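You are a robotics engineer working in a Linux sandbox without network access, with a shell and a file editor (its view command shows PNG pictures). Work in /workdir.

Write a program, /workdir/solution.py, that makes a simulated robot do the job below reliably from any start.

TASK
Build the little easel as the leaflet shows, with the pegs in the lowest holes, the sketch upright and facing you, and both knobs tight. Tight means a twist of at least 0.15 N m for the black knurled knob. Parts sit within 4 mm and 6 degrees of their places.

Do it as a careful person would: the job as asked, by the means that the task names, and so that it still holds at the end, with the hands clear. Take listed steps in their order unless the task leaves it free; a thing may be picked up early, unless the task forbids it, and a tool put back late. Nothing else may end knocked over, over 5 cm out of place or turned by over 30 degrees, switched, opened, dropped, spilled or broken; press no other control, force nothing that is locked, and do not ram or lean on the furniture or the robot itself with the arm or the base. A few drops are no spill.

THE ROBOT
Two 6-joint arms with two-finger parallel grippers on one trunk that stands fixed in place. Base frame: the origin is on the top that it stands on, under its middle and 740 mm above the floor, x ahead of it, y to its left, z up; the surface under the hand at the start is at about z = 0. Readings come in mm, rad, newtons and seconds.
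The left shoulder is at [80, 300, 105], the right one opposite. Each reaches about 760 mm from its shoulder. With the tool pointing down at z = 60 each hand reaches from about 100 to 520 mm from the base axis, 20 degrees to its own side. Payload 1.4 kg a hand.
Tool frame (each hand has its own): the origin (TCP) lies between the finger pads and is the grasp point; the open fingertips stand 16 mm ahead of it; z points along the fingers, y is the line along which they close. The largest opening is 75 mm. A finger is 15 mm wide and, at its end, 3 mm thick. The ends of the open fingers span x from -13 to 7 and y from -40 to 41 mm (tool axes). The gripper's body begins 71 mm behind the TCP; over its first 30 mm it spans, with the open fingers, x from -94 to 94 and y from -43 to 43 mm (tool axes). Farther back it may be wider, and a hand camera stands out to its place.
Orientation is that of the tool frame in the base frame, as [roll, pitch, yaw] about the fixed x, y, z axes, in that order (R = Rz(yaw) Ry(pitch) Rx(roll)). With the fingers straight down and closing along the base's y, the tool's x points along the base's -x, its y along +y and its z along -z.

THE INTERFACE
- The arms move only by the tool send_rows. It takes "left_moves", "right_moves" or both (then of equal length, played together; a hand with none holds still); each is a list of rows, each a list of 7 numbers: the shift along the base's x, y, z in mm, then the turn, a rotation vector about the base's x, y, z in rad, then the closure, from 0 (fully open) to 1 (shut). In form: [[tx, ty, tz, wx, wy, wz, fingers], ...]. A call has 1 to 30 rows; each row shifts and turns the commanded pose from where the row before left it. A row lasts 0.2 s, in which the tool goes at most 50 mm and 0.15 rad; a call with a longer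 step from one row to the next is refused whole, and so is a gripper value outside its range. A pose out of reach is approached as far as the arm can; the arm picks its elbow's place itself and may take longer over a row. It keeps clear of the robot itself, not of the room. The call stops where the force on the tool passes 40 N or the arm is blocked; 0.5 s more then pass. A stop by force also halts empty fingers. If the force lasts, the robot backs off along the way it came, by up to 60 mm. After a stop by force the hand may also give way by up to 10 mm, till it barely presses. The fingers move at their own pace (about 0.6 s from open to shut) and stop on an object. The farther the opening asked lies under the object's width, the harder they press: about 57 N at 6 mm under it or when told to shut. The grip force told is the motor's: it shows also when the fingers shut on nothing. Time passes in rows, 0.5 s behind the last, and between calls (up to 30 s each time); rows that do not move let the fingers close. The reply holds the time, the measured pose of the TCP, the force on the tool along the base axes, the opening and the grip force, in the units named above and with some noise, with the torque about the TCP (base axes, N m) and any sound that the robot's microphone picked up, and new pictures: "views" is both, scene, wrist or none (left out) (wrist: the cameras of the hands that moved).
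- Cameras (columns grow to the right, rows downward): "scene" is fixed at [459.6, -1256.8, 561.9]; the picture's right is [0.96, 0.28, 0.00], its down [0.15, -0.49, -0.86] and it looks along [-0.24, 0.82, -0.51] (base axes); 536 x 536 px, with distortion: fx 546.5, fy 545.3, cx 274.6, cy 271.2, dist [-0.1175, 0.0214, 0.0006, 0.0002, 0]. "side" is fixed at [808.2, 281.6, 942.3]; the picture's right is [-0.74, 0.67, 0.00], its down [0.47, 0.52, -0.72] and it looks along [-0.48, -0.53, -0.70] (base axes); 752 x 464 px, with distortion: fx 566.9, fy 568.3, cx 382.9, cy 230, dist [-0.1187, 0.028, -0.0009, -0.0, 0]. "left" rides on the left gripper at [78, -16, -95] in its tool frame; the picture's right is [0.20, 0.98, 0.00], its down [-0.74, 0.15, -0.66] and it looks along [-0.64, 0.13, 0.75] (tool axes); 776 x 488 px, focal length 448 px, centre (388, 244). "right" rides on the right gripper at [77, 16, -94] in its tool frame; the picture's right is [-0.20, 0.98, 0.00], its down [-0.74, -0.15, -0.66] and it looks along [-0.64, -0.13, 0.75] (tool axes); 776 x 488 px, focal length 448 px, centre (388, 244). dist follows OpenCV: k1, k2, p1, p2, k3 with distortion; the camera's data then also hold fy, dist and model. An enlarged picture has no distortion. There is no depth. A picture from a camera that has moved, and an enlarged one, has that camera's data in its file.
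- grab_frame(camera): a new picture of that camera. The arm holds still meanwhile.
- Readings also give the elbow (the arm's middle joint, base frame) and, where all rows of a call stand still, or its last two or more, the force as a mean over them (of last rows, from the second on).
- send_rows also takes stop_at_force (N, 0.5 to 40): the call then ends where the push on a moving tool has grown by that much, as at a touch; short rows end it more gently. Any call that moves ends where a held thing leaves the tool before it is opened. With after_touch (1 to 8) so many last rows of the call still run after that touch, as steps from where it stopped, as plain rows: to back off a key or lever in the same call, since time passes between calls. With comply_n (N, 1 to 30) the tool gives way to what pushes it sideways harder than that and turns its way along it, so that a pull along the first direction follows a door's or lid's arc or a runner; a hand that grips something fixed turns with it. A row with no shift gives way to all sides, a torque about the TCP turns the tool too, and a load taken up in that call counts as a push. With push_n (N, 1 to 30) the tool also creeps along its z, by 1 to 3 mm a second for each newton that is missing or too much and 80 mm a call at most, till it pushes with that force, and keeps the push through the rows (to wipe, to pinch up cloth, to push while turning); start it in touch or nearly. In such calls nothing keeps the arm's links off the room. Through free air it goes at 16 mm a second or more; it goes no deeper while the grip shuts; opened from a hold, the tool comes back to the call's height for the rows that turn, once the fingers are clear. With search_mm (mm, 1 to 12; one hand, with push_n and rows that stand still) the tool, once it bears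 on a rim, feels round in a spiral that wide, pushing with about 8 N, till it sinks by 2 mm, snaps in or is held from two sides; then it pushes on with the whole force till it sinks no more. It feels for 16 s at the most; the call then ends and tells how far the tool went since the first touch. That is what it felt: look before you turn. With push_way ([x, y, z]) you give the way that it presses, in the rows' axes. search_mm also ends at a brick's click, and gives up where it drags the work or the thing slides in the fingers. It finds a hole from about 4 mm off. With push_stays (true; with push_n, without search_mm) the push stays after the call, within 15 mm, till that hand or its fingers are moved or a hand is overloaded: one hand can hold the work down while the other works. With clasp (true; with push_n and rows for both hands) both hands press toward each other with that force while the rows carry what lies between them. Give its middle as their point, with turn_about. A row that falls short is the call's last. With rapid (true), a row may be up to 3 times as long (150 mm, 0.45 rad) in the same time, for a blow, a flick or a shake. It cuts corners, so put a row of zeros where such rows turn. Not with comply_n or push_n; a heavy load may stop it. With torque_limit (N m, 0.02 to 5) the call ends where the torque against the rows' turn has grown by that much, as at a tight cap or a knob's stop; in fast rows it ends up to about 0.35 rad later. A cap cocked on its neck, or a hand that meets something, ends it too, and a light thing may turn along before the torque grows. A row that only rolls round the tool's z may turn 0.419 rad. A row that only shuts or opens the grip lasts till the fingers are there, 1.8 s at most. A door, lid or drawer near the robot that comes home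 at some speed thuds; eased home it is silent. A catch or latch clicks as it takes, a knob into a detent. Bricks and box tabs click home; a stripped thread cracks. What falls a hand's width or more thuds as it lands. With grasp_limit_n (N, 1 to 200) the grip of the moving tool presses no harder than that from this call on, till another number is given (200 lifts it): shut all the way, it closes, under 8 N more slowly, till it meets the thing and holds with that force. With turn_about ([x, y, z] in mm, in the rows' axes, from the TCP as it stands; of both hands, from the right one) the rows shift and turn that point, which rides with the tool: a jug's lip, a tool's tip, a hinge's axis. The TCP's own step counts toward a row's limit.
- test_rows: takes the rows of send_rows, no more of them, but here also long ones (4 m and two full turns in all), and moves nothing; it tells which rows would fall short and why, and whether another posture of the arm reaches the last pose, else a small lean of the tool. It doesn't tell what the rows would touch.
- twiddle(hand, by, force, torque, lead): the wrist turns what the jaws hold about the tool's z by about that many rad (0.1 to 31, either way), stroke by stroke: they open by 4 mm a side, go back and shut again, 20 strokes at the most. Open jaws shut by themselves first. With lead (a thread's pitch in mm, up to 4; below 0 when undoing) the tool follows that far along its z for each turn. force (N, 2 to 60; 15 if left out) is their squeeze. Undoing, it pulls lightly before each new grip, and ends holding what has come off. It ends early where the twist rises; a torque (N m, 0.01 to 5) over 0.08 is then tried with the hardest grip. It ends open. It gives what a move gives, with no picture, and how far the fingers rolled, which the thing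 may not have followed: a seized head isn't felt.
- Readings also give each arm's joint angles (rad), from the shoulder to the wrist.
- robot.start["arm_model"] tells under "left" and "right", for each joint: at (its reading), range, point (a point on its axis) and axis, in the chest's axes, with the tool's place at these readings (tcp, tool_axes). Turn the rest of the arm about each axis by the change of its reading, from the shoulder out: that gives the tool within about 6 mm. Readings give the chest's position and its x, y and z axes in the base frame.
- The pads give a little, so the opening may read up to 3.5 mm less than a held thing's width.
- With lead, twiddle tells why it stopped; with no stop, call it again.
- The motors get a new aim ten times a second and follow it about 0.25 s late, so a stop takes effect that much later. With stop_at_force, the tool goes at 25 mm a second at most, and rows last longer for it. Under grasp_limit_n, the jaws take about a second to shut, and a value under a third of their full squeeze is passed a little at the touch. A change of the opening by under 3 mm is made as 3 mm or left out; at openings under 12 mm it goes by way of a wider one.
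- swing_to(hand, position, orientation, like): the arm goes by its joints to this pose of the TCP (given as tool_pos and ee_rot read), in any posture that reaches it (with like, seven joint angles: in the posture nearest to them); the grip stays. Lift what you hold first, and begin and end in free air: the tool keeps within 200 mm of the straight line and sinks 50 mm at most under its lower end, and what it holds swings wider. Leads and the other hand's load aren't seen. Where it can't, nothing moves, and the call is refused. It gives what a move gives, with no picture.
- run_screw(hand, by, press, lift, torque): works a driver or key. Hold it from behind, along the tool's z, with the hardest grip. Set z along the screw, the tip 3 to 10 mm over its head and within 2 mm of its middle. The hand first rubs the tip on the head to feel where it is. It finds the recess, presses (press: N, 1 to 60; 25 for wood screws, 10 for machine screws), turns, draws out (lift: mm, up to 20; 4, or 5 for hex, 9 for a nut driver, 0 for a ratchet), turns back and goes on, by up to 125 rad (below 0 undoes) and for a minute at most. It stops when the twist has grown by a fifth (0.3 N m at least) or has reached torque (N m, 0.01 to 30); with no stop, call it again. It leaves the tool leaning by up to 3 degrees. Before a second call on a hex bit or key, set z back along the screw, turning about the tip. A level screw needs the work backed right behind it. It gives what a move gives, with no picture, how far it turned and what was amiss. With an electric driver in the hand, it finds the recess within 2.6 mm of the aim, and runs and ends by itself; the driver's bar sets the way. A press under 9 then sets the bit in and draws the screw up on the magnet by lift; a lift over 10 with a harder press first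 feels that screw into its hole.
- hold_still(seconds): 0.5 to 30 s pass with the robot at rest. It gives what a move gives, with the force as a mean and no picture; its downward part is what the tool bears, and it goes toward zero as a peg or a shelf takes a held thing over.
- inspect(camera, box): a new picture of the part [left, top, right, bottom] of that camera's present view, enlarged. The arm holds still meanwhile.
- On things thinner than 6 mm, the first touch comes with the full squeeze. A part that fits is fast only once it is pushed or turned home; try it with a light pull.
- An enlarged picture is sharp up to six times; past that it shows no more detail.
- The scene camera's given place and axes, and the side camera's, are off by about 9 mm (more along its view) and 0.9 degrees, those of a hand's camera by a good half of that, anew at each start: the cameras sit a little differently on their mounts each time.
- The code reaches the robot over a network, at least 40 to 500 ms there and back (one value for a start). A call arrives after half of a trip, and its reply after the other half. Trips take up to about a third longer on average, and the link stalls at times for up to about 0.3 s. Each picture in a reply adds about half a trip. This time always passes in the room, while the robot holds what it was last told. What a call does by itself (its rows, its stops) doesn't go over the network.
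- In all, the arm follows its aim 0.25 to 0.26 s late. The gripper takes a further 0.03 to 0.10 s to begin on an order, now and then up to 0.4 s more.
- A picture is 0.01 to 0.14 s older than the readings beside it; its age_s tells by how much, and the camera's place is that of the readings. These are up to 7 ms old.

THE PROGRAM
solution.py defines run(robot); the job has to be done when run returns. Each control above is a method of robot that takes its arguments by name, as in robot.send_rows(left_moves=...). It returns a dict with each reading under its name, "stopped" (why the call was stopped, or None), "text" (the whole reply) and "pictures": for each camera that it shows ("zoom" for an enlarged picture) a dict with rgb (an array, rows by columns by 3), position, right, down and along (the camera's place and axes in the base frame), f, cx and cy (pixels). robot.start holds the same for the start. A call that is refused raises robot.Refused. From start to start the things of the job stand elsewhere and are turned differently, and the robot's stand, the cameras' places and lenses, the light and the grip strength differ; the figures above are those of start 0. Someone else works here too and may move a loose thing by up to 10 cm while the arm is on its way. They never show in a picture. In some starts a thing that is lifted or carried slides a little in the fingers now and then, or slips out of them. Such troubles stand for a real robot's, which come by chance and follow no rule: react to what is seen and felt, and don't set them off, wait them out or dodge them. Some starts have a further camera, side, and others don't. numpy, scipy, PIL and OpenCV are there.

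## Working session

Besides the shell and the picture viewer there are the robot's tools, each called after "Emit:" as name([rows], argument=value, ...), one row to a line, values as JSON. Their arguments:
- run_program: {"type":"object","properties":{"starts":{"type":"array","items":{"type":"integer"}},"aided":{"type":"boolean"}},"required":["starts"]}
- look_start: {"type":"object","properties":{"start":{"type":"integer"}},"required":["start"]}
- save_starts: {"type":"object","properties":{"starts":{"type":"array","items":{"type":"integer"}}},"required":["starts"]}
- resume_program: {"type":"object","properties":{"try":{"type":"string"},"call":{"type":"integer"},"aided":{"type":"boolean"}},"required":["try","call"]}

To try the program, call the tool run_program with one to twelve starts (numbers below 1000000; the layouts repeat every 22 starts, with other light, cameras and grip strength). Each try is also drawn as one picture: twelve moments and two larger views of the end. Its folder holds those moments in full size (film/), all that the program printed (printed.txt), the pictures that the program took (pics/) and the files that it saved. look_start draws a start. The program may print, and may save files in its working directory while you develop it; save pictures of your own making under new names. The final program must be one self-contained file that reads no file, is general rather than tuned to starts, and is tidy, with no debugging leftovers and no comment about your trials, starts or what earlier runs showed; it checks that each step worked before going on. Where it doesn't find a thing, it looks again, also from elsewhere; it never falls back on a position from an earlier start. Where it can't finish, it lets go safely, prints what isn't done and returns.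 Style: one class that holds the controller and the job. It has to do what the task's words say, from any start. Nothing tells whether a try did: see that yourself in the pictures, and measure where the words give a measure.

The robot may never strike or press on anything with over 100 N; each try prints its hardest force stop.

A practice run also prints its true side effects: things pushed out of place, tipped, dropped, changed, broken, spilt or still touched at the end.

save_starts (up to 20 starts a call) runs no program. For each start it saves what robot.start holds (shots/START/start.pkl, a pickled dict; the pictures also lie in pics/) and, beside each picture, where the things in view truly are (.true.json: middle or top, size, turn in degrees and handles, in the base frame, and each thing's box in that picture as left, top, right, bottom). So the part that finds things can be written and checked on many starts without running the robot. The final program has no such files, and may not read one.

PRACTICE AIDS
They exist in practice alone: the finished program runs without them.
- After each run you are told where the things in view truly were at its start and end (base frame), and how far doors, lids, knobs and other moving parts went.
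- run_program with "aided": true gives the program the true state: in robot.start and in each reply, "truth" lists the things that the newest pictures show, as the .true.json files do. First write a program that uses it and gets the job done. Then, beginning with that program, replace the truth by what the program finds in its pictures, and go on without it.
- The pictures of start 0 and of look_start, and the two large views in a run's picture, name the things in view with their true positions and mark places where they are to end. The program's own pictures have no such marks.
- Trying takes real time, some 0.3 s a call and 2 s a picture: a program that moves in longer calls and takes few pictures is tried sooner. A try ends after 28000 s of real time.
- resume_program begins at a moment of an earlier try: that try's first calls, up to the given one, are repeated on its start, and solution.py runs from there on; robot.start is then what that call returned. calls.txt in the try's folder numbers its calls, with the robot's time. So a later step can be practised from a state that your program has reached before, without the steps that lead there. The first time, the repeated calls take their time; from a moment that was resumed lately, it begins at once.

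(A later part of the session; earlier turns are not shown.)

View /workdir/m.png

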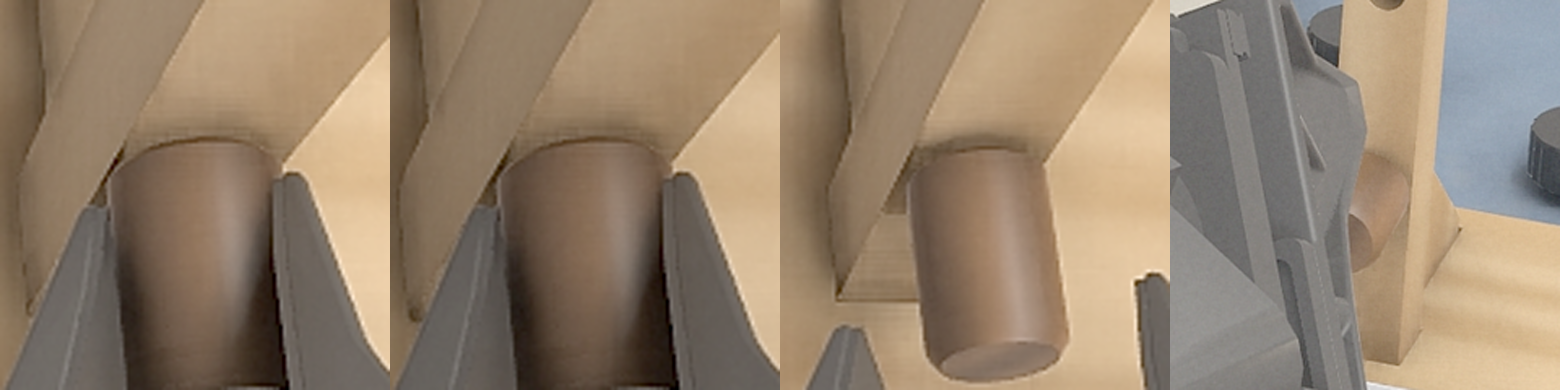

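```bash
cd /workdir; ls; wc -l *.py
```

```text
__pycache__
arm.py
ba.py
core.py
dbg.py
devk.py
drv_chain.py
dump.py
fake.py
fk2.py
fk3.py
geo.py
job.py
lay.py
m.png
m2.png
mont.py
old
ov.py
pics
replay.py
runs
shots
show.py
solution.py
start0
stiff.py
t14.py
t_peg.py
t_turn.py
things.py
    95 arm.py
    26 ba.py
   396 core.py
    18 dbg.py
    87 devk.py
    19 drv_chain.py
     6 dump.py
    32 fake.py
    14 fk2.py
    12 fk3.py
   354 geo.py
   495 job.py
    13 lay.py
    13 mont.py
     6 ov.py
    23 replay.py
    24 show.py
    24 solution.py
    23 stiff.py
    32 t14.py
    18 t_peg.py
    17 t_turn.py
   138 things.py
  1885 total
```

```bash
cd /workdir; cat geo.py
```

```text
import cv2
import numpy as np
from scipy.spatial import ConvexHull
from scipy.spatial.transform import Rotation

X, Y, Z = np.eye(3)


# ---------------------------------------------------------------- rigid motions (4 x 4, mm)

def unit(v):
    return np.asarray(v, float) / np.linalg.norm(v)


def cross(a, b):
    return a[..., [1, 2, 0]] * b[..., [2, 0, 1]] - a[..., [2, 0, 1]] * b[..., [1, 2, 0]]


def rot(vector):
    return cv2.Rodrigues(np.array(vector, float))[0]


def rotvec(R):
    return Rotation.from_matrix(R[:3, :3]).as_rotvec()


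def frame(p=(0, 0, 0), R=None):
    T = np.eye(4)
    T[:3, 3] = p
    if R is not None:
        T[:3, :3] = R
    return T


def shift(x=0.0, y=0.0, z=0.0):
    return frame((x, y, z))


def turn(axis, degrees):
    return frame(R=rot(np.asarray(axis, float) * np.radians(degrees)))


def flat(x, y, yaw):
    return shift(x, y) @ turn(Z, yaw)


def about(point, T):
    """The motion T, made about this point instead of the origin."""
    return frame(point) @ T @ frame(-np.array(point, float))


def inv(T):
    return frame(-T[:3, :3].T @ T[:3, 3], T[:3, :3].T)


def apply(T, points):
    return np.asarray(points, float) @ T[:3, :3].T + T[:3, 3]


def twist(d):
    return frame(d[:3], rot(d[3:]))


def untwist(T):
    return np.r_[T[:3, 3], rotvec(T)]


def adjoint(T):
    """Carries a small change of pose (shift, turn) from the frame T into the frame in which T is given."""
    R = T[:3, :3]
    return np.block([[R, np.cross(np.eye(3), T[:3, 3]) @ R], [0 * R, R]])


def between(A, B, share):
    return A @ twist(share * untwist(inv(A) @ B))


def heading(T):
    return np.degrees(np.arctan2(T[1, 0], T[0, 0]))


def wrap(degrees, period=360.0):
    return (degrees + period / 2) % period - period / 2


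def gap(A, B):
    """Distance in mm and angle in degrees between two poses."""
    return np.linalg.norm(A[:3, 3] - B[:3, 3]), np.degrees(np.linalg.norm(rotvec(inv(A) @ B)))


def spread(mm, degrees):
    """Standard deviations of a pose along and about its own axes."""
    return np.r_[np.broadcast_to(mm, 3), np.radians(np.broadcast_to(degrees, 3))]


# ---------------------------------------------------------------- shapes
# A shape is a dict of "edges" (rows: end, end, the two faces' normals, the darker side or zeros),
# "rods" (base, axis, radius, length) and "solids" (convex, rows: normal and distance).

def shape(*pieces):
    return {key: [item for piece in pieces for item in piece.get(key, [])] for key in ("edges", "rods", "solids")}


def prism(outline, axis, low, high):
    """A convex outline, given in the two other axes, drawn out along an axis."""
    way = np.eye(3)[axis]
    ring = np.insert(np.array(outline, float), axis, 0.0, axis=1)
    after = np.roll(ring, -1, axis=0)
    normals = np.array([unit(cross(b - a, way)) for a, b in zip(ring, after)])
    normals *= np.sign(normals[0] @ (ring[0] - ring.mean(0)))
    edges = []
    for a, b, n, before in zip(ring, after, normals, np.roll(normals, 1, axis=0)):
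        edges += [(a + low * way, b + low * way, n, -way, 0 * n), (a + high * way, b + high * way, n, way, 0 * n),
                  (a + low * way, a + high * way, n, before, 0 * n)]
    planes = [[*n, n @ a] for a, n in zip(ring, normals)] + [[*way, high], [*-way, -low]]
    return {"edges": edges, "solids": [np.array(planes)]}


def rectangle(u0, u1, v0, v1):
    return [(u0, v0), (u1, v0), (u1, v1), (u0, v1)]


def circle(u, v, radius, corners=12):
    angles = np.arange(corners) * 2 * np.pi / corners
    radius *= 1 + (np.pi / corners) ** 2 / 3
    return list(zip(u + radius * np.cos(angles), v + radius * np.sin(angles)))


def box(x0, x1, y0, y1, z0, z1):
    return prism(rectangle(x0, x1, y0, y1), 2, z0, z1)


def opening(outline, axis, level, facing, dark=1.0, skip=()):
    """The rim of a hole in the face that lies at this level and looks along or against the axis."""
    normal = np.eye(3)[axis] * facing
    ring = np.insert(np.array(outline, float), axis, level, axis=1)
    edges = []
    for i, (a, b) in enumerate(zip(ring, np.roll(ring, -1, axis=0))):
        inward = unit(cross(b - a, normal))
        if i not in skip:
            edges.append((a, b, normal, normal, dark * inward * np.sign(inward @ (ring.mean(0) - a))))
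    return {"edges": edges}


def rod(u, v, radius, low, high, ends=(True, True)):
    """A cylinder along z."""
    body = prism(circle(u, v, radius, 16), 2, low, high)
    rims = [e for i, e in enumerate(body["edges"]) if i % 3 < 2 and ends[i % 3]]
    return {"edges": rims, "solids": body["solids"], "rods": [(np.array([u, v, low]), Z, radius, high - low)]}


def corners(x0, x1, y0, y1, z0, z1):
    return np.array([[x, y, z] for x in (x0, x1) for y in (y0, y1) for z in (z0, z1)], float)


def hull(points):
    return np.unique((ConvexHull(points).equations * [1, 1, 1, -1]).round(5), axis=0)


def skin(corners, spacing):
    """Points spread over the surface of the corners' convex hull."""
    points = []
    for triangle in corners[ConvexHull(corners).simplices]:
        count = int(np.ptp(triangle, axis=0).max() / spacing * 3) + 1
        i, j = np.triu_indices(count + 1)
        points.append(np.c_[i, j - i, count - j] / count @ triangle)
    points = np.concatenate(points)
    return np.r_[corners, points[np.unique(np.round(points / spacing), axis=0, return_index=True)[1]]]


def wire(model, spacing=8.0):
    """Points along a shape's edges."""
    lines = [edge[:2] for edge in model["edges"]] + [(a, a + axis * length) for a, axis, _, length in model["rods"]]
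    points = np.concatenate([np.linspace(a, b, int(np.linalg.norm(b - a) / spacing) + 2) for a, b in lines])
    return points[np.unique(np.round(points / 3), axis=0, return_index=True)[1]]


def moved(solids, T):
    return [np.c_[s[:, :3] @ T[:3, :3].T, s[:, 3] + s[:, :3] @ T[:3, :3].T @ T[:3, 3]] for s in solids]


# ---------------------------------------------------------------- pictures

def camera_pose(picture):
    axes = np.array([picture["right"], picture["down"], picture["along"]], float).T
    return frame(picture["position"], Rotation.from_matrix(axes).as_matrix())


def make_view(picture):
    """An undistorted picture with its lens and the channels in which edges are sought."""
    rgb = np.ascontiguousarray(picture["rgb"])
    f, centre = picture["f"], np.array([picture["cx"], picture["cy"]], float) - 0.5
    if picture.get("dist") is not None and np.any(picture["dist"]):
        given = np.array([[f, 0, centre[0]], [0, picture.get("fy", f), centre[1]], [0, 0, 1]])
        wanted = np.array([[f, 0, centre[0]], [0, f, centre[1]], [0, 0, 1]])
        rgb = cv2.undistort(rgb, given, np.array(picture["dist"], float), None, wanted)
    soft = cv2.GaussianBlur(rgb.astype(np.float32), (0, 0), 0.7)
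    red, green, blue = np.moveaxis(np.sqrt(soft / np.percentile(soft[::4, ::4, 1], 90) + 0.05), 2, 0)
    channels = np.dstack([(red + green + blue) / 3, 1.2 * (red - blue)]).astype(np.float32)
    grain = np.median(np.linalg.norm(channels[::3, 2:] - channels[::3, :-2], axis=2)) / 2
    return {"rgb": rgb, "channels": channels, "grain": 0.005 + 1.5 * grain, "f": f, "centre": centre,
            "pose": camera_pose(picture)}


def pixels(view, points):
    """Where points, given in the camera's frame, show in its picture."""
    return points[..., :2] / np.maximum(points[..., 2:], 1.0) * view["f"] + view["centre"]


def in_picture(view, uv, margin=0):
    height, width = view["rgb"].shape[:2]
    return (uv >= margin).all(-1) & (uv[..., 0] < width - 1 - margin) & (uv[..., 1] < height - 1 - margin)


def behind(points, eye, solids, inset):
    """Which points lie behind one of the convex solids, seen from the eye."""
    covered = np.zeros(len(points), bool)
    for planes in solids:
        room = planes[:, 3] - inset - planes[:, :3] @ eye
        rate = (points - eye) @ planes[:, :3].T
        at = room / np.where(np.abs(rate) < 1e-9, 1e-9, rate)
        covered |= np.where(rate < 0, at, 0).max(1) < np.where(rate >= 0, at, 1).min(1).clip(None, 1)
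    return covered


def visible_pieces(view, model, T, others=(), size=12.0):
    """Short pieces of the model's edges that the picture should show: middle, half span, darker side."""
    eye = inv(T)[:3, 3]
    edges = np.array(model["edges"]).reshape(-1, 5, 3)
    sight = eye - (edges[:, 0] + edges[:, 1]) / 2
    sight /= np.linalg.norm(sight, axis=1)[:, None]
    edges = list(edges[np.maximum((sight * edges[:, 2]).sum(1), (sight * edges[:, 3]).sum(1)) > 0.08])
    for base, axis, radius, length in model["rods"]:
        out = eye - base - axis * ((eye - base) @ axis)
        ratio = min(radius / np.linalg.norm(out), 1.0)
        for side in (-1, 1):
            a = base + radius * (ratio * unit(out) + side * np.sqrt(1 - ratio ** 2) * cross(axis, unit(out)))
            edges.append(np.array([a, a + axis * length, 0 * a, 0 * a, 0 * a]))
    if not edges:
        return np.zeros((3, 0, 3))
    edges = np.array(edges)
    ends = pixels(view, apply(T, edges[:, :2]))
    lengths = np.linalg.norm(ends[:, 0] - ends[:, 1], axis=1)
    counts = np.where(lengths < 1.5, 0, np.clip(np.round(lengths / size), 1, 60)).astype(int)
    index = np.repeat(np.arange(len(edges)), counts)
    share = (np.arange(len(index)) - np.repeat(np.cumsum(counts) - counts, counts) + 0.5) / counts[index]
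    span = (edges[:, 1] - edges[:, 0])[index]
    middle = edges[index, 0] + span * share[:, None]
    seen = apply(T, middle)
    uv = pixels(view, seen)
    keep = (seen[:, 2] > 15) & in_picture(view, uv, 3) & ~behind(middle, eye, model["solids"], 0.5)
    keep[keep] = ~behind(seen[keep], np.zeros(3), others, -0.7)
    return middle[keep], (span / counts[index, None] / 2)[keep], edges[index, 4][keep]


def edge_profiles(view, T, pieces, reach):
    """How much of an edge there is across each piece, and how the piece moves across itself with the pose."""
    middle, half, dark = pieces
    seen = apply(T, middle)
    uv = pixels(view, seen)
    along = (pixels(view, apply(T, middle + half)) - pixels(view, apply(T, middle - half))) / 2
    normal = along[:, ::-1] * [1, -1] / np.linalg.norm(along, axis=1)[:, None]
    steps = np.arange(-reach - 1, reach + 2)
    grid = (uv[:, None, None] + along[:, None, None] * np.linspace(-0.7, 0.7, 5)[None, :, None, None]
            + normal[:, None, None] * steps[None, None, :, None]).astype(np.float32)
    samples = cv2.remap(view["channels"], grid.reshape(-1, len(steps), 2), None, cv2.INTER_LINEAR,
                        borderMode=cv2.BORDER_REPLICATE).reshape(len(uv), 5, len(steps), 2).mean(1)
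    slope = (samples[:, 2:] - samples[:, :-2]) / 2
    strength = np.linalg.norm(slope, axis=2)
    darker = np.sign(((pixels(view, apply(T, middle + dark * 0.1)) - uv) * normal).sum(1).round(6))
    strength[slope[:, :, 0] * darker[:, None] > 0] *= 0.25
    pull = view["f"] / seen[:, 2:] * np.c_[normal, -(normal * seen[:, :2]).sum(1) / seen[:, 2]] @ T[:3, :3]
    return strength, np.c_[pull, cross(middle, pull)]


def edge_peaks(view, strength, most=8):
    """Offsets in pixels and weights (0 to 1) of the clearest edges in each profile."""
    left, mid, right = strength[:, :-2], strength[:, 1:-1], strength[:, 2:]
    height = np.where((mid > left) & (mid >= right), mid, 0.0)
    order = np.argsort(-height, axis=1)[:, :most]
    left, mid, right, height = (np.take_along_axis(a, order, 1) for a in (left, mid, right, height))
    fine = np.clip(0.5 * (left - right) / np.minimum(left - 2 * mid + right, -1e-9), -0.5, 0.5)
    weight = height ** 4 / (height ** 4 + view["grain"] ** 4) * (0.5 + 0.5 * height / (height + 0.04))
    return order + 1 + fine - (strength.shape[1] - 1) / 2, weight


def align(offsets, weights, J, root, start, tolerance, rounds):
    """Pulls many guesses of a pose's change (in units of root) onto the nearest edges; gives them with scores."""
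    A = J @ root
    outer = (A[:, :, None] * A[:, None, :]).reshape(len(A), -1)
    guesses = start
    for width in np.geomspace(tolerance[0], tolerance[1], rounds):
        miss = offsets[None] - (guesses @ A.T)[:, :, None]
        like = weights[None] * np.exp(-0.5 * (miss / width) ** 2)
        total = like.sum(2) + 0.1
        trust = like.sum(2) / total * (like * weights[None]).sum(2) / total / (3 * width ** 2)
        aim = (like * offsets[None]).sum(2) / (like.sum(2) + 1e-12)
        H = (trust @ outer).reshape(-1, A.shape[1], A.shape[1]) + np.eye(A.shape[1])
        guesses = np.linalg.solve(H, ((trust * aim) @ A)[:, :, None])[:, :, 0]
    like = (weights[None] * np.exp(-0.5 * ((offsets[None] - (guesses @ A.T)[:, :, None]) / 1.2) ** 2)).max(2)
    return guesses, like, trust


def search(view, model, T, others, root, change, random):
    """The likeliest change of the pose T within the doubt (root of its covariance), sought around the given one."""
    pose = T @ twist(change)
    pieces = visible_pieces(view, model, pose, others, 18.0)
    if len(pieces[0]) < 5:
        return change
    sway = np.linalg.norm(edge_profiles(view, pose, pieces, 1)[1] @ root, axis=1)
    reach = int(np.clip(3.3 * np.percentile(sway, 90), 6, 90))
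    strength, J = edge_profiles(view, pose, pieces, reach)
    offsets, weights = edge_peaks(view, strength)
    width, A = max(reach / 14, 1.5), J @ root
    cells = np.arange(-reach, reach + 1)
    table = (weights[:, :, None] * np.exp(-0.5 * ((offsets[:, :, None] - cells) / width) ** 2)).max(1)
    here = np.linalg.solve(root, change)
    guesses = np.r_[[here], random.normal(size=(3000, 6)) * random.uniform(0.3, 1.5, (3000, 1))]
    if change.any():
        loose = np.linalg.cholesky(np.linalg.inv(A.T @ A / (3 * len(A) * width ** 2) + np.eye(6)))
        guesses[1:] = here + 1.5 * guesses[1:] @ loose.T
    for jitter in (0.35, 0.15, 0.0):
        at = np.clip(np.round((guesses - here) @ A.T).astype(int) + reach, 0, 2 * reach)
        guesses = guesses[np.argsort(0.4 * (guesses ** 2).sum(1) - table[np.arange(len(A)), at].sum(1))[:50]]
        if jitter:
            guesses = np.r_[guesses, np.repeat(guesses, 25, axis=0) + jitter * random.normal(size=(1250, 6))]
    guesses, like, _ = align(offsets + (J @ change)[:, None], weights, J, root, np.r_[guesses, [here]], (width, 1.0), 7)
    best = root @ guesses[np.argmax(like.sum(1) - 0.4 * (guesses ** 2).sum(1))]
    return untwist(inv(T) @ pose @ twist(best - change))


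def fit(view, model, T, doubt, others=()):
    """The model's pose in the camera's frame, from a guess and its doubt (deviations or a covariance).

    Gives the pose, what the picture alone tells about it (the inverse of a covariance), the share
    of the expected edges that were found, and how many pieces were expected."""
    cover = np.diag(doubt ** 2) if np.ndim(doubt) == 1 else doubt
    root = np.linalg.cholesky(cover + 1e-12 * np.eye(6))
    random = np.random.default_rng(0)
    change = np.zeros(6)
    for _ in range(2):
        change = search(view, model, T, others, root, change, random)
    for widths in ((2.5, 1.0), (1.2, 0.7)):
        pose = T @ twist(change)
        pieces = visible_pieces(view, model, pose, others)
        if len(pieces[0]) < 5:
            return {"pose": T, "share": 0.0, "pieces": 0}
        strength, J = edge_profiles(view, pose, pieces, 7)
        offsets, weights = edge_peaks(view, strength, 3)
        start = np.linalg.solve(root, change)[None]
        guesses, like, trust = align(offsets + (J @ change)[:, None], weights, J, root, start, widths, 5)
        change = untwist(inv(T) @ pose @ twist(root @ guesses[0] - change))
    return {"pose": T @ twist(change), "info": (J.T * trust[0]) @ J, "pull": np.linalg.solve(root.T, guesses[0]),
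            "share": float((like[0] > 0.25).mean()), "pieces": len(J), "odds": float(np.linalg.norm(guesses[0]))}
```

```bash
cd /workdir; cat things.py; cat arm.py
```

```text
from collections import namedtuple
from arm import *

# ---------------------------------------------------------------- the kit
# Each part has its origin under its middle or between its holes, x to the easel's front and z up;
# a brace has it under its tall side, and a peg at its tip, with z toward its head.

POSTS = (-60, 60)


def bar(x0, x1, half, height, hole):
    holes = [opening(hole(y), 2, z, facing) for y in POSTS for z, facing in ((height, 1), (0, -1))]
    return shape(box(x0, x1, -half, half, 0, height), *holes)


def square(half):
    return lambda y: rectangle(-half, half, y - half, y + half)


SHAPES = {
    "plinth": shape(box(-70, 83, -100, 100, 2, 28), opening(rectangle(37.8, 74, -76, 76), 2, 28, 1, 0),
                    *[opening(square(9.2)(y), 2, 28, 1, skip=(3,)) for y in POSTS],
                    *[opening(rectangle(-60.5, -9.2, y - 4.3, y + 4.3), 2, 28, 1, skip=(1,)) for y in POSTS]),
    "trough": shape(prism([(-17, -72), (-14, -75), (14, -75), (17, -72), (17, 72), (14, 75), (-14, 75), (-17, 72)],
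                          2, 0, 16)),
    "upright": shape(box(-9, 9, -9, 9, 0, 210), rod(0, 0, 3, 210, 234, (False, True)),
                     *[opening(circle(0, z, 4.15, 8), 0, 9 * f, f) for z in (65.5, 110.5, 155.5) for f in (1, -1)]),
    "brace": shape(prism([(0, 0), (0, 46), (-14, 46), (-50, 14), (-50, 0)], 1, -4, 4)),
    "peg": shape(rod(0, 0, 2.55, 0, 1.7, (True, False)), rod(0, 0, 4, 1.7, 30.9, (False, False)),
                 rod(0, 0, 9, 30.9, 53.5, (True, False)), rod(0, 0, 7.45, 53.5, 55, (False, True))),
    "ledge": shape(bar(-16, 35, 95, 24, square(9.6)), opening(rectangle(15.5, 22.5, -66, 66), 2, 24, 1)),
    "sketch": shape(box(-3, 3, -65, 65, 0, 100)),
    "clamp": bar(-16, 32, 85, 20, square(10)),
    "rail": bar(-13, 13, 85, 14, lambda y: circle(0, y, 4.2, 8)),
    "knob": shape(rod(0, 0, 14.8, 0, 16), opening(circle(0, 0, 3, 8), 2, 16, 1)),
    "holder": shape(box(-15, 95, -85, 85, 0, 20)),
}
WIRES = {name: wire(model) for name, model in SHAPES.items()}
STOWED = {"sketch": shift(0, 0, 6), "brace 1": shift(85, -65, 8), "brace 2": shift(85, -20, 8),
          "peg 1": shift(65, 22, 3), "peg 2": shift(65, 66, 3)}
LYING = shift(117, 0, 9) @ turn(Y, -90)
PARTS = ["plinth", "holder", "sketch", "trough", "upright 1", "upright 2", "brace 1", "brace 2", "peg 1", "peg 2",
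         "ledge", "clamp", "rail", "knob 1", "knob 2"]


def kind(name):
    return name.split()[0]


def grasp(point, down, across, lean):
    """The tool's pose on a part. A lean above 0 lifts the camera, one below 0 lowers it."""
    z = rot(np.radians(lean) * across) @ down
    return frame(point, np.c_[cross(across, z), across, z])


def tipped(point, down, across, lean):
    """A grasp that has the fingertips' deepest corner level with this point, and their middle over it."""
    return grasp(point - down * 5.7 * abs(np.sin(np.radians(lean))), down, across, lean) @ shift(1, 0, -16)


def alike(name):
    """The turns that do not change a part's shape."""
    count = {"trough": 2, "upright": 2, "rail": 2, "peg": 24, "knob": 24}.get(kind(name), 1)
    return np.array([turn(Z, 360 * i / count) for i in range(count)])


WAYS = (1, -1)
WIDTHS = {"plinth": 35.7, "trough": 34, "upright": 18, "brace": 8, "peg": 18, "ledge": 51, "sketch": 6, "clamp": 48,
          "rail": 26, "knob": 30}
# Grasps as (cost, the tool's pose on the part).
GRASPS = {
    "trough": [(abs(y) / 30 + abs(lean) / 30, tipped((0, y, 9), -Z, X, lean)) for y in (0, -20, 20) for lean in (0, -10, 10, -20)],
    "upright": [((z - 50) / 40 + abs(lean + 30) / 25, tipped(z * Z + 5.5 * down, down, cross(down, Z), lean))
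                for z in (50, 65, 80, 100) for down in (X, Y) for lean in (-36, -30, -24, -16, -8, 0)],
    "brace": [(abs(x + 17) / 10 + abs(z - 16) / 10, tipped((x, 0, z), -Z, way * Y, lean))
              for x in (-13, -17, -21) for z in (16, 20) for way in WAYS for lean in range(-56, 30, 4)],
    "peg": [(abs(lean) / 60, tipped((0, lean / 14, 36), -Z, X, lean))
            for lean in (-45, -40, -35, -25, -15, 0, 15, 25, 35, 40, 45)],
    "sketch": [(abs(y) / 60 + abs(lean) / 90, tipped((0, y, 74), -Z, way * X, lean))
               for y in range(-45, 46, 15) for way in WAYS for lean in range(-50, 31, 10)],
    "knob": [(abs(lean + 39) / 10, tipped((0, lean / 14, 5.5), -Z, X, lean)) for lean in (-39, -33, -27)],
}
for name, x, z in (("ledge", 9.5, 5), ("clamp", 8, 4), ("rail", 0, 3)):
    GRASPS[name] = [(abs(y) / 25 + abs(lean) / 40, tipped((x, y, z), -Z, way * X, lean))
                    for y in (0, -10, 10, -20, 20) for way in WAYS for lean in range(-45, 15, 5)]
GRASPS["ledge"] += [(y / 20 - 3, tipped((9.5, way * y, z), -Z, way * X, lean))
                    for y in (76, 80, 84) for z in (3, 6) for way in WAYS for lean in (-44, -47, -50)]
TWISTS = [tipped((0, lean / 14, 5.5), -Z, X, lean) for lean in (-36, -42, -48)]
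# Grasps by which the growing easel is slid over the table: the width held, the spare opening, the grasps.
HANDLES = {
    "plinth": (35.7, 4.5, [(abs(lean + 10) / 20, tipped((-28, side * 82.2, 21), -Z, way * Y, lean))
                           for side in WAYS for way in WAYS for lean in (0, -10, -20)]),
    "upright": (18, 14, [(z / 40 + abs(lean - 25) / 25, tipped(z * Z + 8 * down, down, cross(Z, down), lean))
                         for z in (75, 85, 100) for down in (Y, -Y) for lean in (12, 20, 28, 34)]),
}
# Pushes that swivel the finished easel clockwise: the point, the way, and the point about which it then turns.
SHOVES = [((83, -82, 14), -X, (6, 88, 0)), ((66, 100, 14), -Y, (-114, 0, 0)),
          ((-70, 82, 14), X, (6, -88, 0)), ((-54, -100, 14), Y, (126, 0, 0))]
SEATS = {"trough": shift(55.7, 0, 23), "ledge": shift(z=78), "sketch": shift(19, 0, 87), "clamp": shift(z=187),
         "rail": shift(z=214)}
for number, y in enumerate(POSTS, 1):
    SEATS |= {f"upright {number}": shift(0, y, 4), f"brace {number}": shift(-9.5, y, 16),
              f"peg {number}": shift(-22, y, 69.5) @ turn(Y, 90), f"knob {number}": shift(0, y, 235)}
THREAD = 6.5  # how far a knob goes down from where it first rests on its stud, by 1 mm a turn
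ORDER = ["trough", "upright 1", "upright 2", "brace 1", "brace 2", "peg 1", "peg 2", "ledge", "sketch", "clamp", "rail",
         "knob 1", "knob 2"]

# A part goes in with one corner ahead, slides till that corner bears, and then is set straight.
# entry: its height over the seat at the first touch; clear: how much higher it has to come in;
# corner: the leading one; tilt: about x and y; dip: how far the corner then sinks; slide: from where to where;
# stroke: how far it is pushed between two looks; rise: how much later a second hole meets its post;
# sides: the signs of x that may lead.
Lead = namedtuple("Lead", "entry clear corner tilt dip slide stroke rise sides", defaults=(0, WAYS))
LEADS = {"trough": Lead(5, 0, (17, 75), (1.2, 6), 3, (-2, 2), 10),
         "upright": Lead(24, 0, (9, 9), (4, 4), 1.3, (-1.8, 2), 20, 0, (1,)),
         "brace": Lead(12, 0, (0, 4), (8, 1.5), 1.2, (-2.2, 1.5), 12, 0, (1,)),
         "peg": Lead(31, 0, (2, 2), (3, 3), 0.8, (-1, 1.2), 9),
         "ledge": Lead(136, 24, (9, 69), (4, 4), 1.3, (1.8, -6), 45, 8.4),
         "sketch": Lead(15, 0, (3, 65), (1.5, 8), 0.9, (-1.8, 1.8), 10, 0, (1,)),
         "clamp": Lead(27, 24, (9, 69), (4, 4), 1.3, (1.5, -6), 20, 8.4),
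         "rail": Lead(24, 0, (2, 62), (2.5, 5), 0.5, (1, -5), 20, 5.2),
         "knob": Lead(3, 0, (2, 2), (0, 0), 1, (-1.5, 1.5), 6)}


def lead_in(name, sides):
    """How a part finds its way in: poses seen from its seat, each with how far it is pressed on, and at which point."""
    lead = LEADS[kind(name)]
    (start, end), steps = lead.slide, []
    corner = np.r_[np.multiply(sides, lead.corner), 0]
    for level, point in ((0, corner), (lead.rise, corner * [1, -1, 1]))[:1 + (lead.rise > 0)]:
        touch = -level - lead.dip
        steps += [(start, 4 - level, 1, 0, point), (start, touch, 1, 0, point), (start, touch, 1, 2, point),
                  (end, touch, 1, 2.5, point), (end, touch - 1.5, 1, 2, point)]
    deep = min(lead.entry, lead.rise + min(8, lead.stroke / 2))
    steps += [(end / 2, 1 - deep, 0, 1.5, point), (0, -deep, 0, 1.5 * (deep == lead.entry), point)]
    tilt = np.radians([-sides[1] * lead.tilt[0], sides[0] * lead.tilt[1], 0])
    return [(shift(*np.multiply(sides, aside), lead.entry + height) @ about(corner, frame(R=rot(share * tilt))), depth, point)
            for aside, height, share, depth, point in steps]
from geo import *

# ---------------------------------------------------------------- the right arm, which does the whole job

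STAND = np.array([60.0, -300.0, 0.0])
LINKS = np.array([[0, 0, 0], [20, 0, 105], [0, 0, 264], [-60, 0, 245], [0, 0, 73.9], [0, 0, 0]])
AXES = [2, 1, 1, 1, 0, 2]
REACH = np.array([44, 0, 167.0])
LIMITS = np.array([[-2.0, -1.536, 0.45, -1.536, -1.536, -2.059], [2.0, 2.059, 3.054, 1.536, 1.536, 2.059]])
FLEX = np.radians([0, 0.04, 0.06, 0.55, 0.4, 0.4])
PLAY = np.radians([0.25, 0.22, 0.25, 0.3, 0.3, 0.35])
GIVE = 1 / np.array([350, 350, 350, 35, 35, 35])
MOUNT = twist([77.8, 16.1, -95.3, -0.5154, -0.6321, 1.6896])


def spin(axis, angles):
    """Turns about x, y or z (0, 1, 2) by an array of angles in rad."""
    T = np.tile(np.eye(4), np.shape(angles) + (1, 1))
    i, j = (axis + 1) % 3, (axis + 2) % 3
    T[..., i, i] = T[..., j, j] = np.cos(angles)
    T[..., j, i] = np.sin(angles)
    T[..., i, j] = -np.sin(angles)
    return T


def chain(q):
    """The frames of the six links and of the tool, for one or many sets of joint angles."""
    T, frames = frame(STAND), []
    for i, (link, axis) in enumerate(zip(LINKS, AXES)):
        T = T @ frame(link) @ spin(axis, q[..., i])
        frames.append(T)
    return np.stack(frames + [T @ frame(REACH)], axis=-3)


def joints(T):
    """The joint angles for one or many poses of the tool; a pose out of reach gives a straight elbow."""
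    wrist = T[..., :3, 3] - T[..., :3, :3] @ REACH - STAND
    pan = np.arctan2(wrist[..., 1], wrist[..., 0])
    R = spin(2, -pan) @ T
    pitch = np.arctan2(R[..., 0, 2], R[..., 2, 2]) % (2 * np.pi)
    out = np.hypot(wrist[..., 0], wrist[..., 1]) - LINKS[1, 0] - LINKS[4, 2] * np.sin(pitch)
    up = wrist[..., 2] - LINKS[1, 2] - LINKS[4, 2] * np.cos(pitch)
    upper, fore = np.linalg.norm(LINKS[2:4], axis=1)
    bend = np.arccos(np.clip((out ** 2 + up ** 2 - upper ** 2 - fore ** 2) / (2 * upper * fore), -1, 1))
    shoulder = np.arctan2(out, up) - np.arctan2(fore * np.sin(bend), upper + fore * np.cos(bend))
    elbow = bend - np.arctan2(LINKS[3, 0], LINKS[3, 2])
    return np.stack([pan, shoulder, elbow, pitch - shoulder - elbow, -np.arcsin(np.clip(R[..., 1, 2], -1, 1)),
                     np.arctan2(R[..., 1, 0], R[..., 1, 1])], axis=-1)


def burden(q):
    """The torque in N m that the arm's own weight puts on each joint, roughly."""
    F = chain(q)
    at = F[:, :3, 3]
    masses = [((at[1] + at[2]) / 2, 1.2, 2), ((at[2] + at[3]) / 2, 0.9, 3), ((at[3] + at[4]) / 2, 0.45, 4),
              (apply(F[5], [0, 0, 36]), 0.35, 5), (apply(F[6], [-38, 0, -85]), 0.7, 6)]
    axes = F[np.arange(6), :3, AXES]
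    return sum(np.where(np.arange(6) < count, (cross(place - at[:6], -Z) * axes).sum(1), 0) * kg * 0.00981
               for place, kg, count in masses)


def pressing(T, point, way, depth):
    """The aim that makes the soft arm, with its tool at T, push a point of the room straight along a way."""
    q = joints(T)
    F = chain(q)[:6]
    lever = cross(F[np.arange(6), :3, AXES], point - F[:, :3, 3]) @ way
    return chain(q + depth * GIVE * lever / (GIVE @ lever ** 2))[6]


def arm_pieces():
    """Convex pieces of the arm: the link that carries each, the way it goes as the fingers open, planes, points."""
    tip = np.r_[corners(-7, 4.5, 0, 3.3, 16, 16), corners(-31, 5, 0, 8, -11, -11)]
    root = np.r_[corners(-31, 5, 0, 8, -11, -11), corners(-62, 5, 1, 22, -45, -45), corners(-93, 5, 3, 22, -55, -71)]
    camera = apply(MOUNT, corners(-12, 12, -12, 12, -27, -1))
    stalk = np.r_[corners(-12, -12, -7, 7, -116, -101), apply(MOUNT, corners(-7, 7, -7, 7, -21, -7))]
    pieces = [(6, 0, camera, 10), (6, 0, stalk, 11), (6, 0, corners(-94, 10, -43, 43, -101, -71), 14),
              (6, 0, corners(-77, -11, -33, 33, -200, -101), 22), (3, 0, corners(-76, 34, -36, 36, -36, 106), 24),
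              (2, 0, corners(-85, -5, -32, 32, 0, 235), 30), (1, 0, corners(-38, 38, -42, 42, 0, 305), 38)]
    pieces += [(6, side, part * [1, side, 1], pitch) for part, pitch in ((tip, 6), (root, 11)) for side in (1, -1)]
    return [(link, side, hull(part), skin(np.unique(part, axis=0), pitch)) for link, side, part, pitch in pieces]


def finger_outline(width):
    """The outline of the two fingers as the hand's camera sees it, in the tool's frame."""
    edges = []
    for side in (1, -1):
        points = [[4.5, 0, 16], [-6.8, 0, 16], [-52.7, 2.6, -35], [4.5, 3.3, 16], [4.7, 8, -11.3], [5, 21.9, -45]]
        tip, heel, slope, outer, kink, root = (points + Y * width / 2) * [1, side, 1]
        edges += [(heel, slope, X, X, side * Y), (outer, kink, X, X, -side * Y), (kink, root, X, X, -side * Y),
                  (tip, outer, X, X, -Z)]
    return shape({"edges": edges})


ARM = arm_pieces()
ROBOT = [corners(-50, 50, -50, 50, 0, 900), corners(0, 500, 250, 350, 0, 450)]
```

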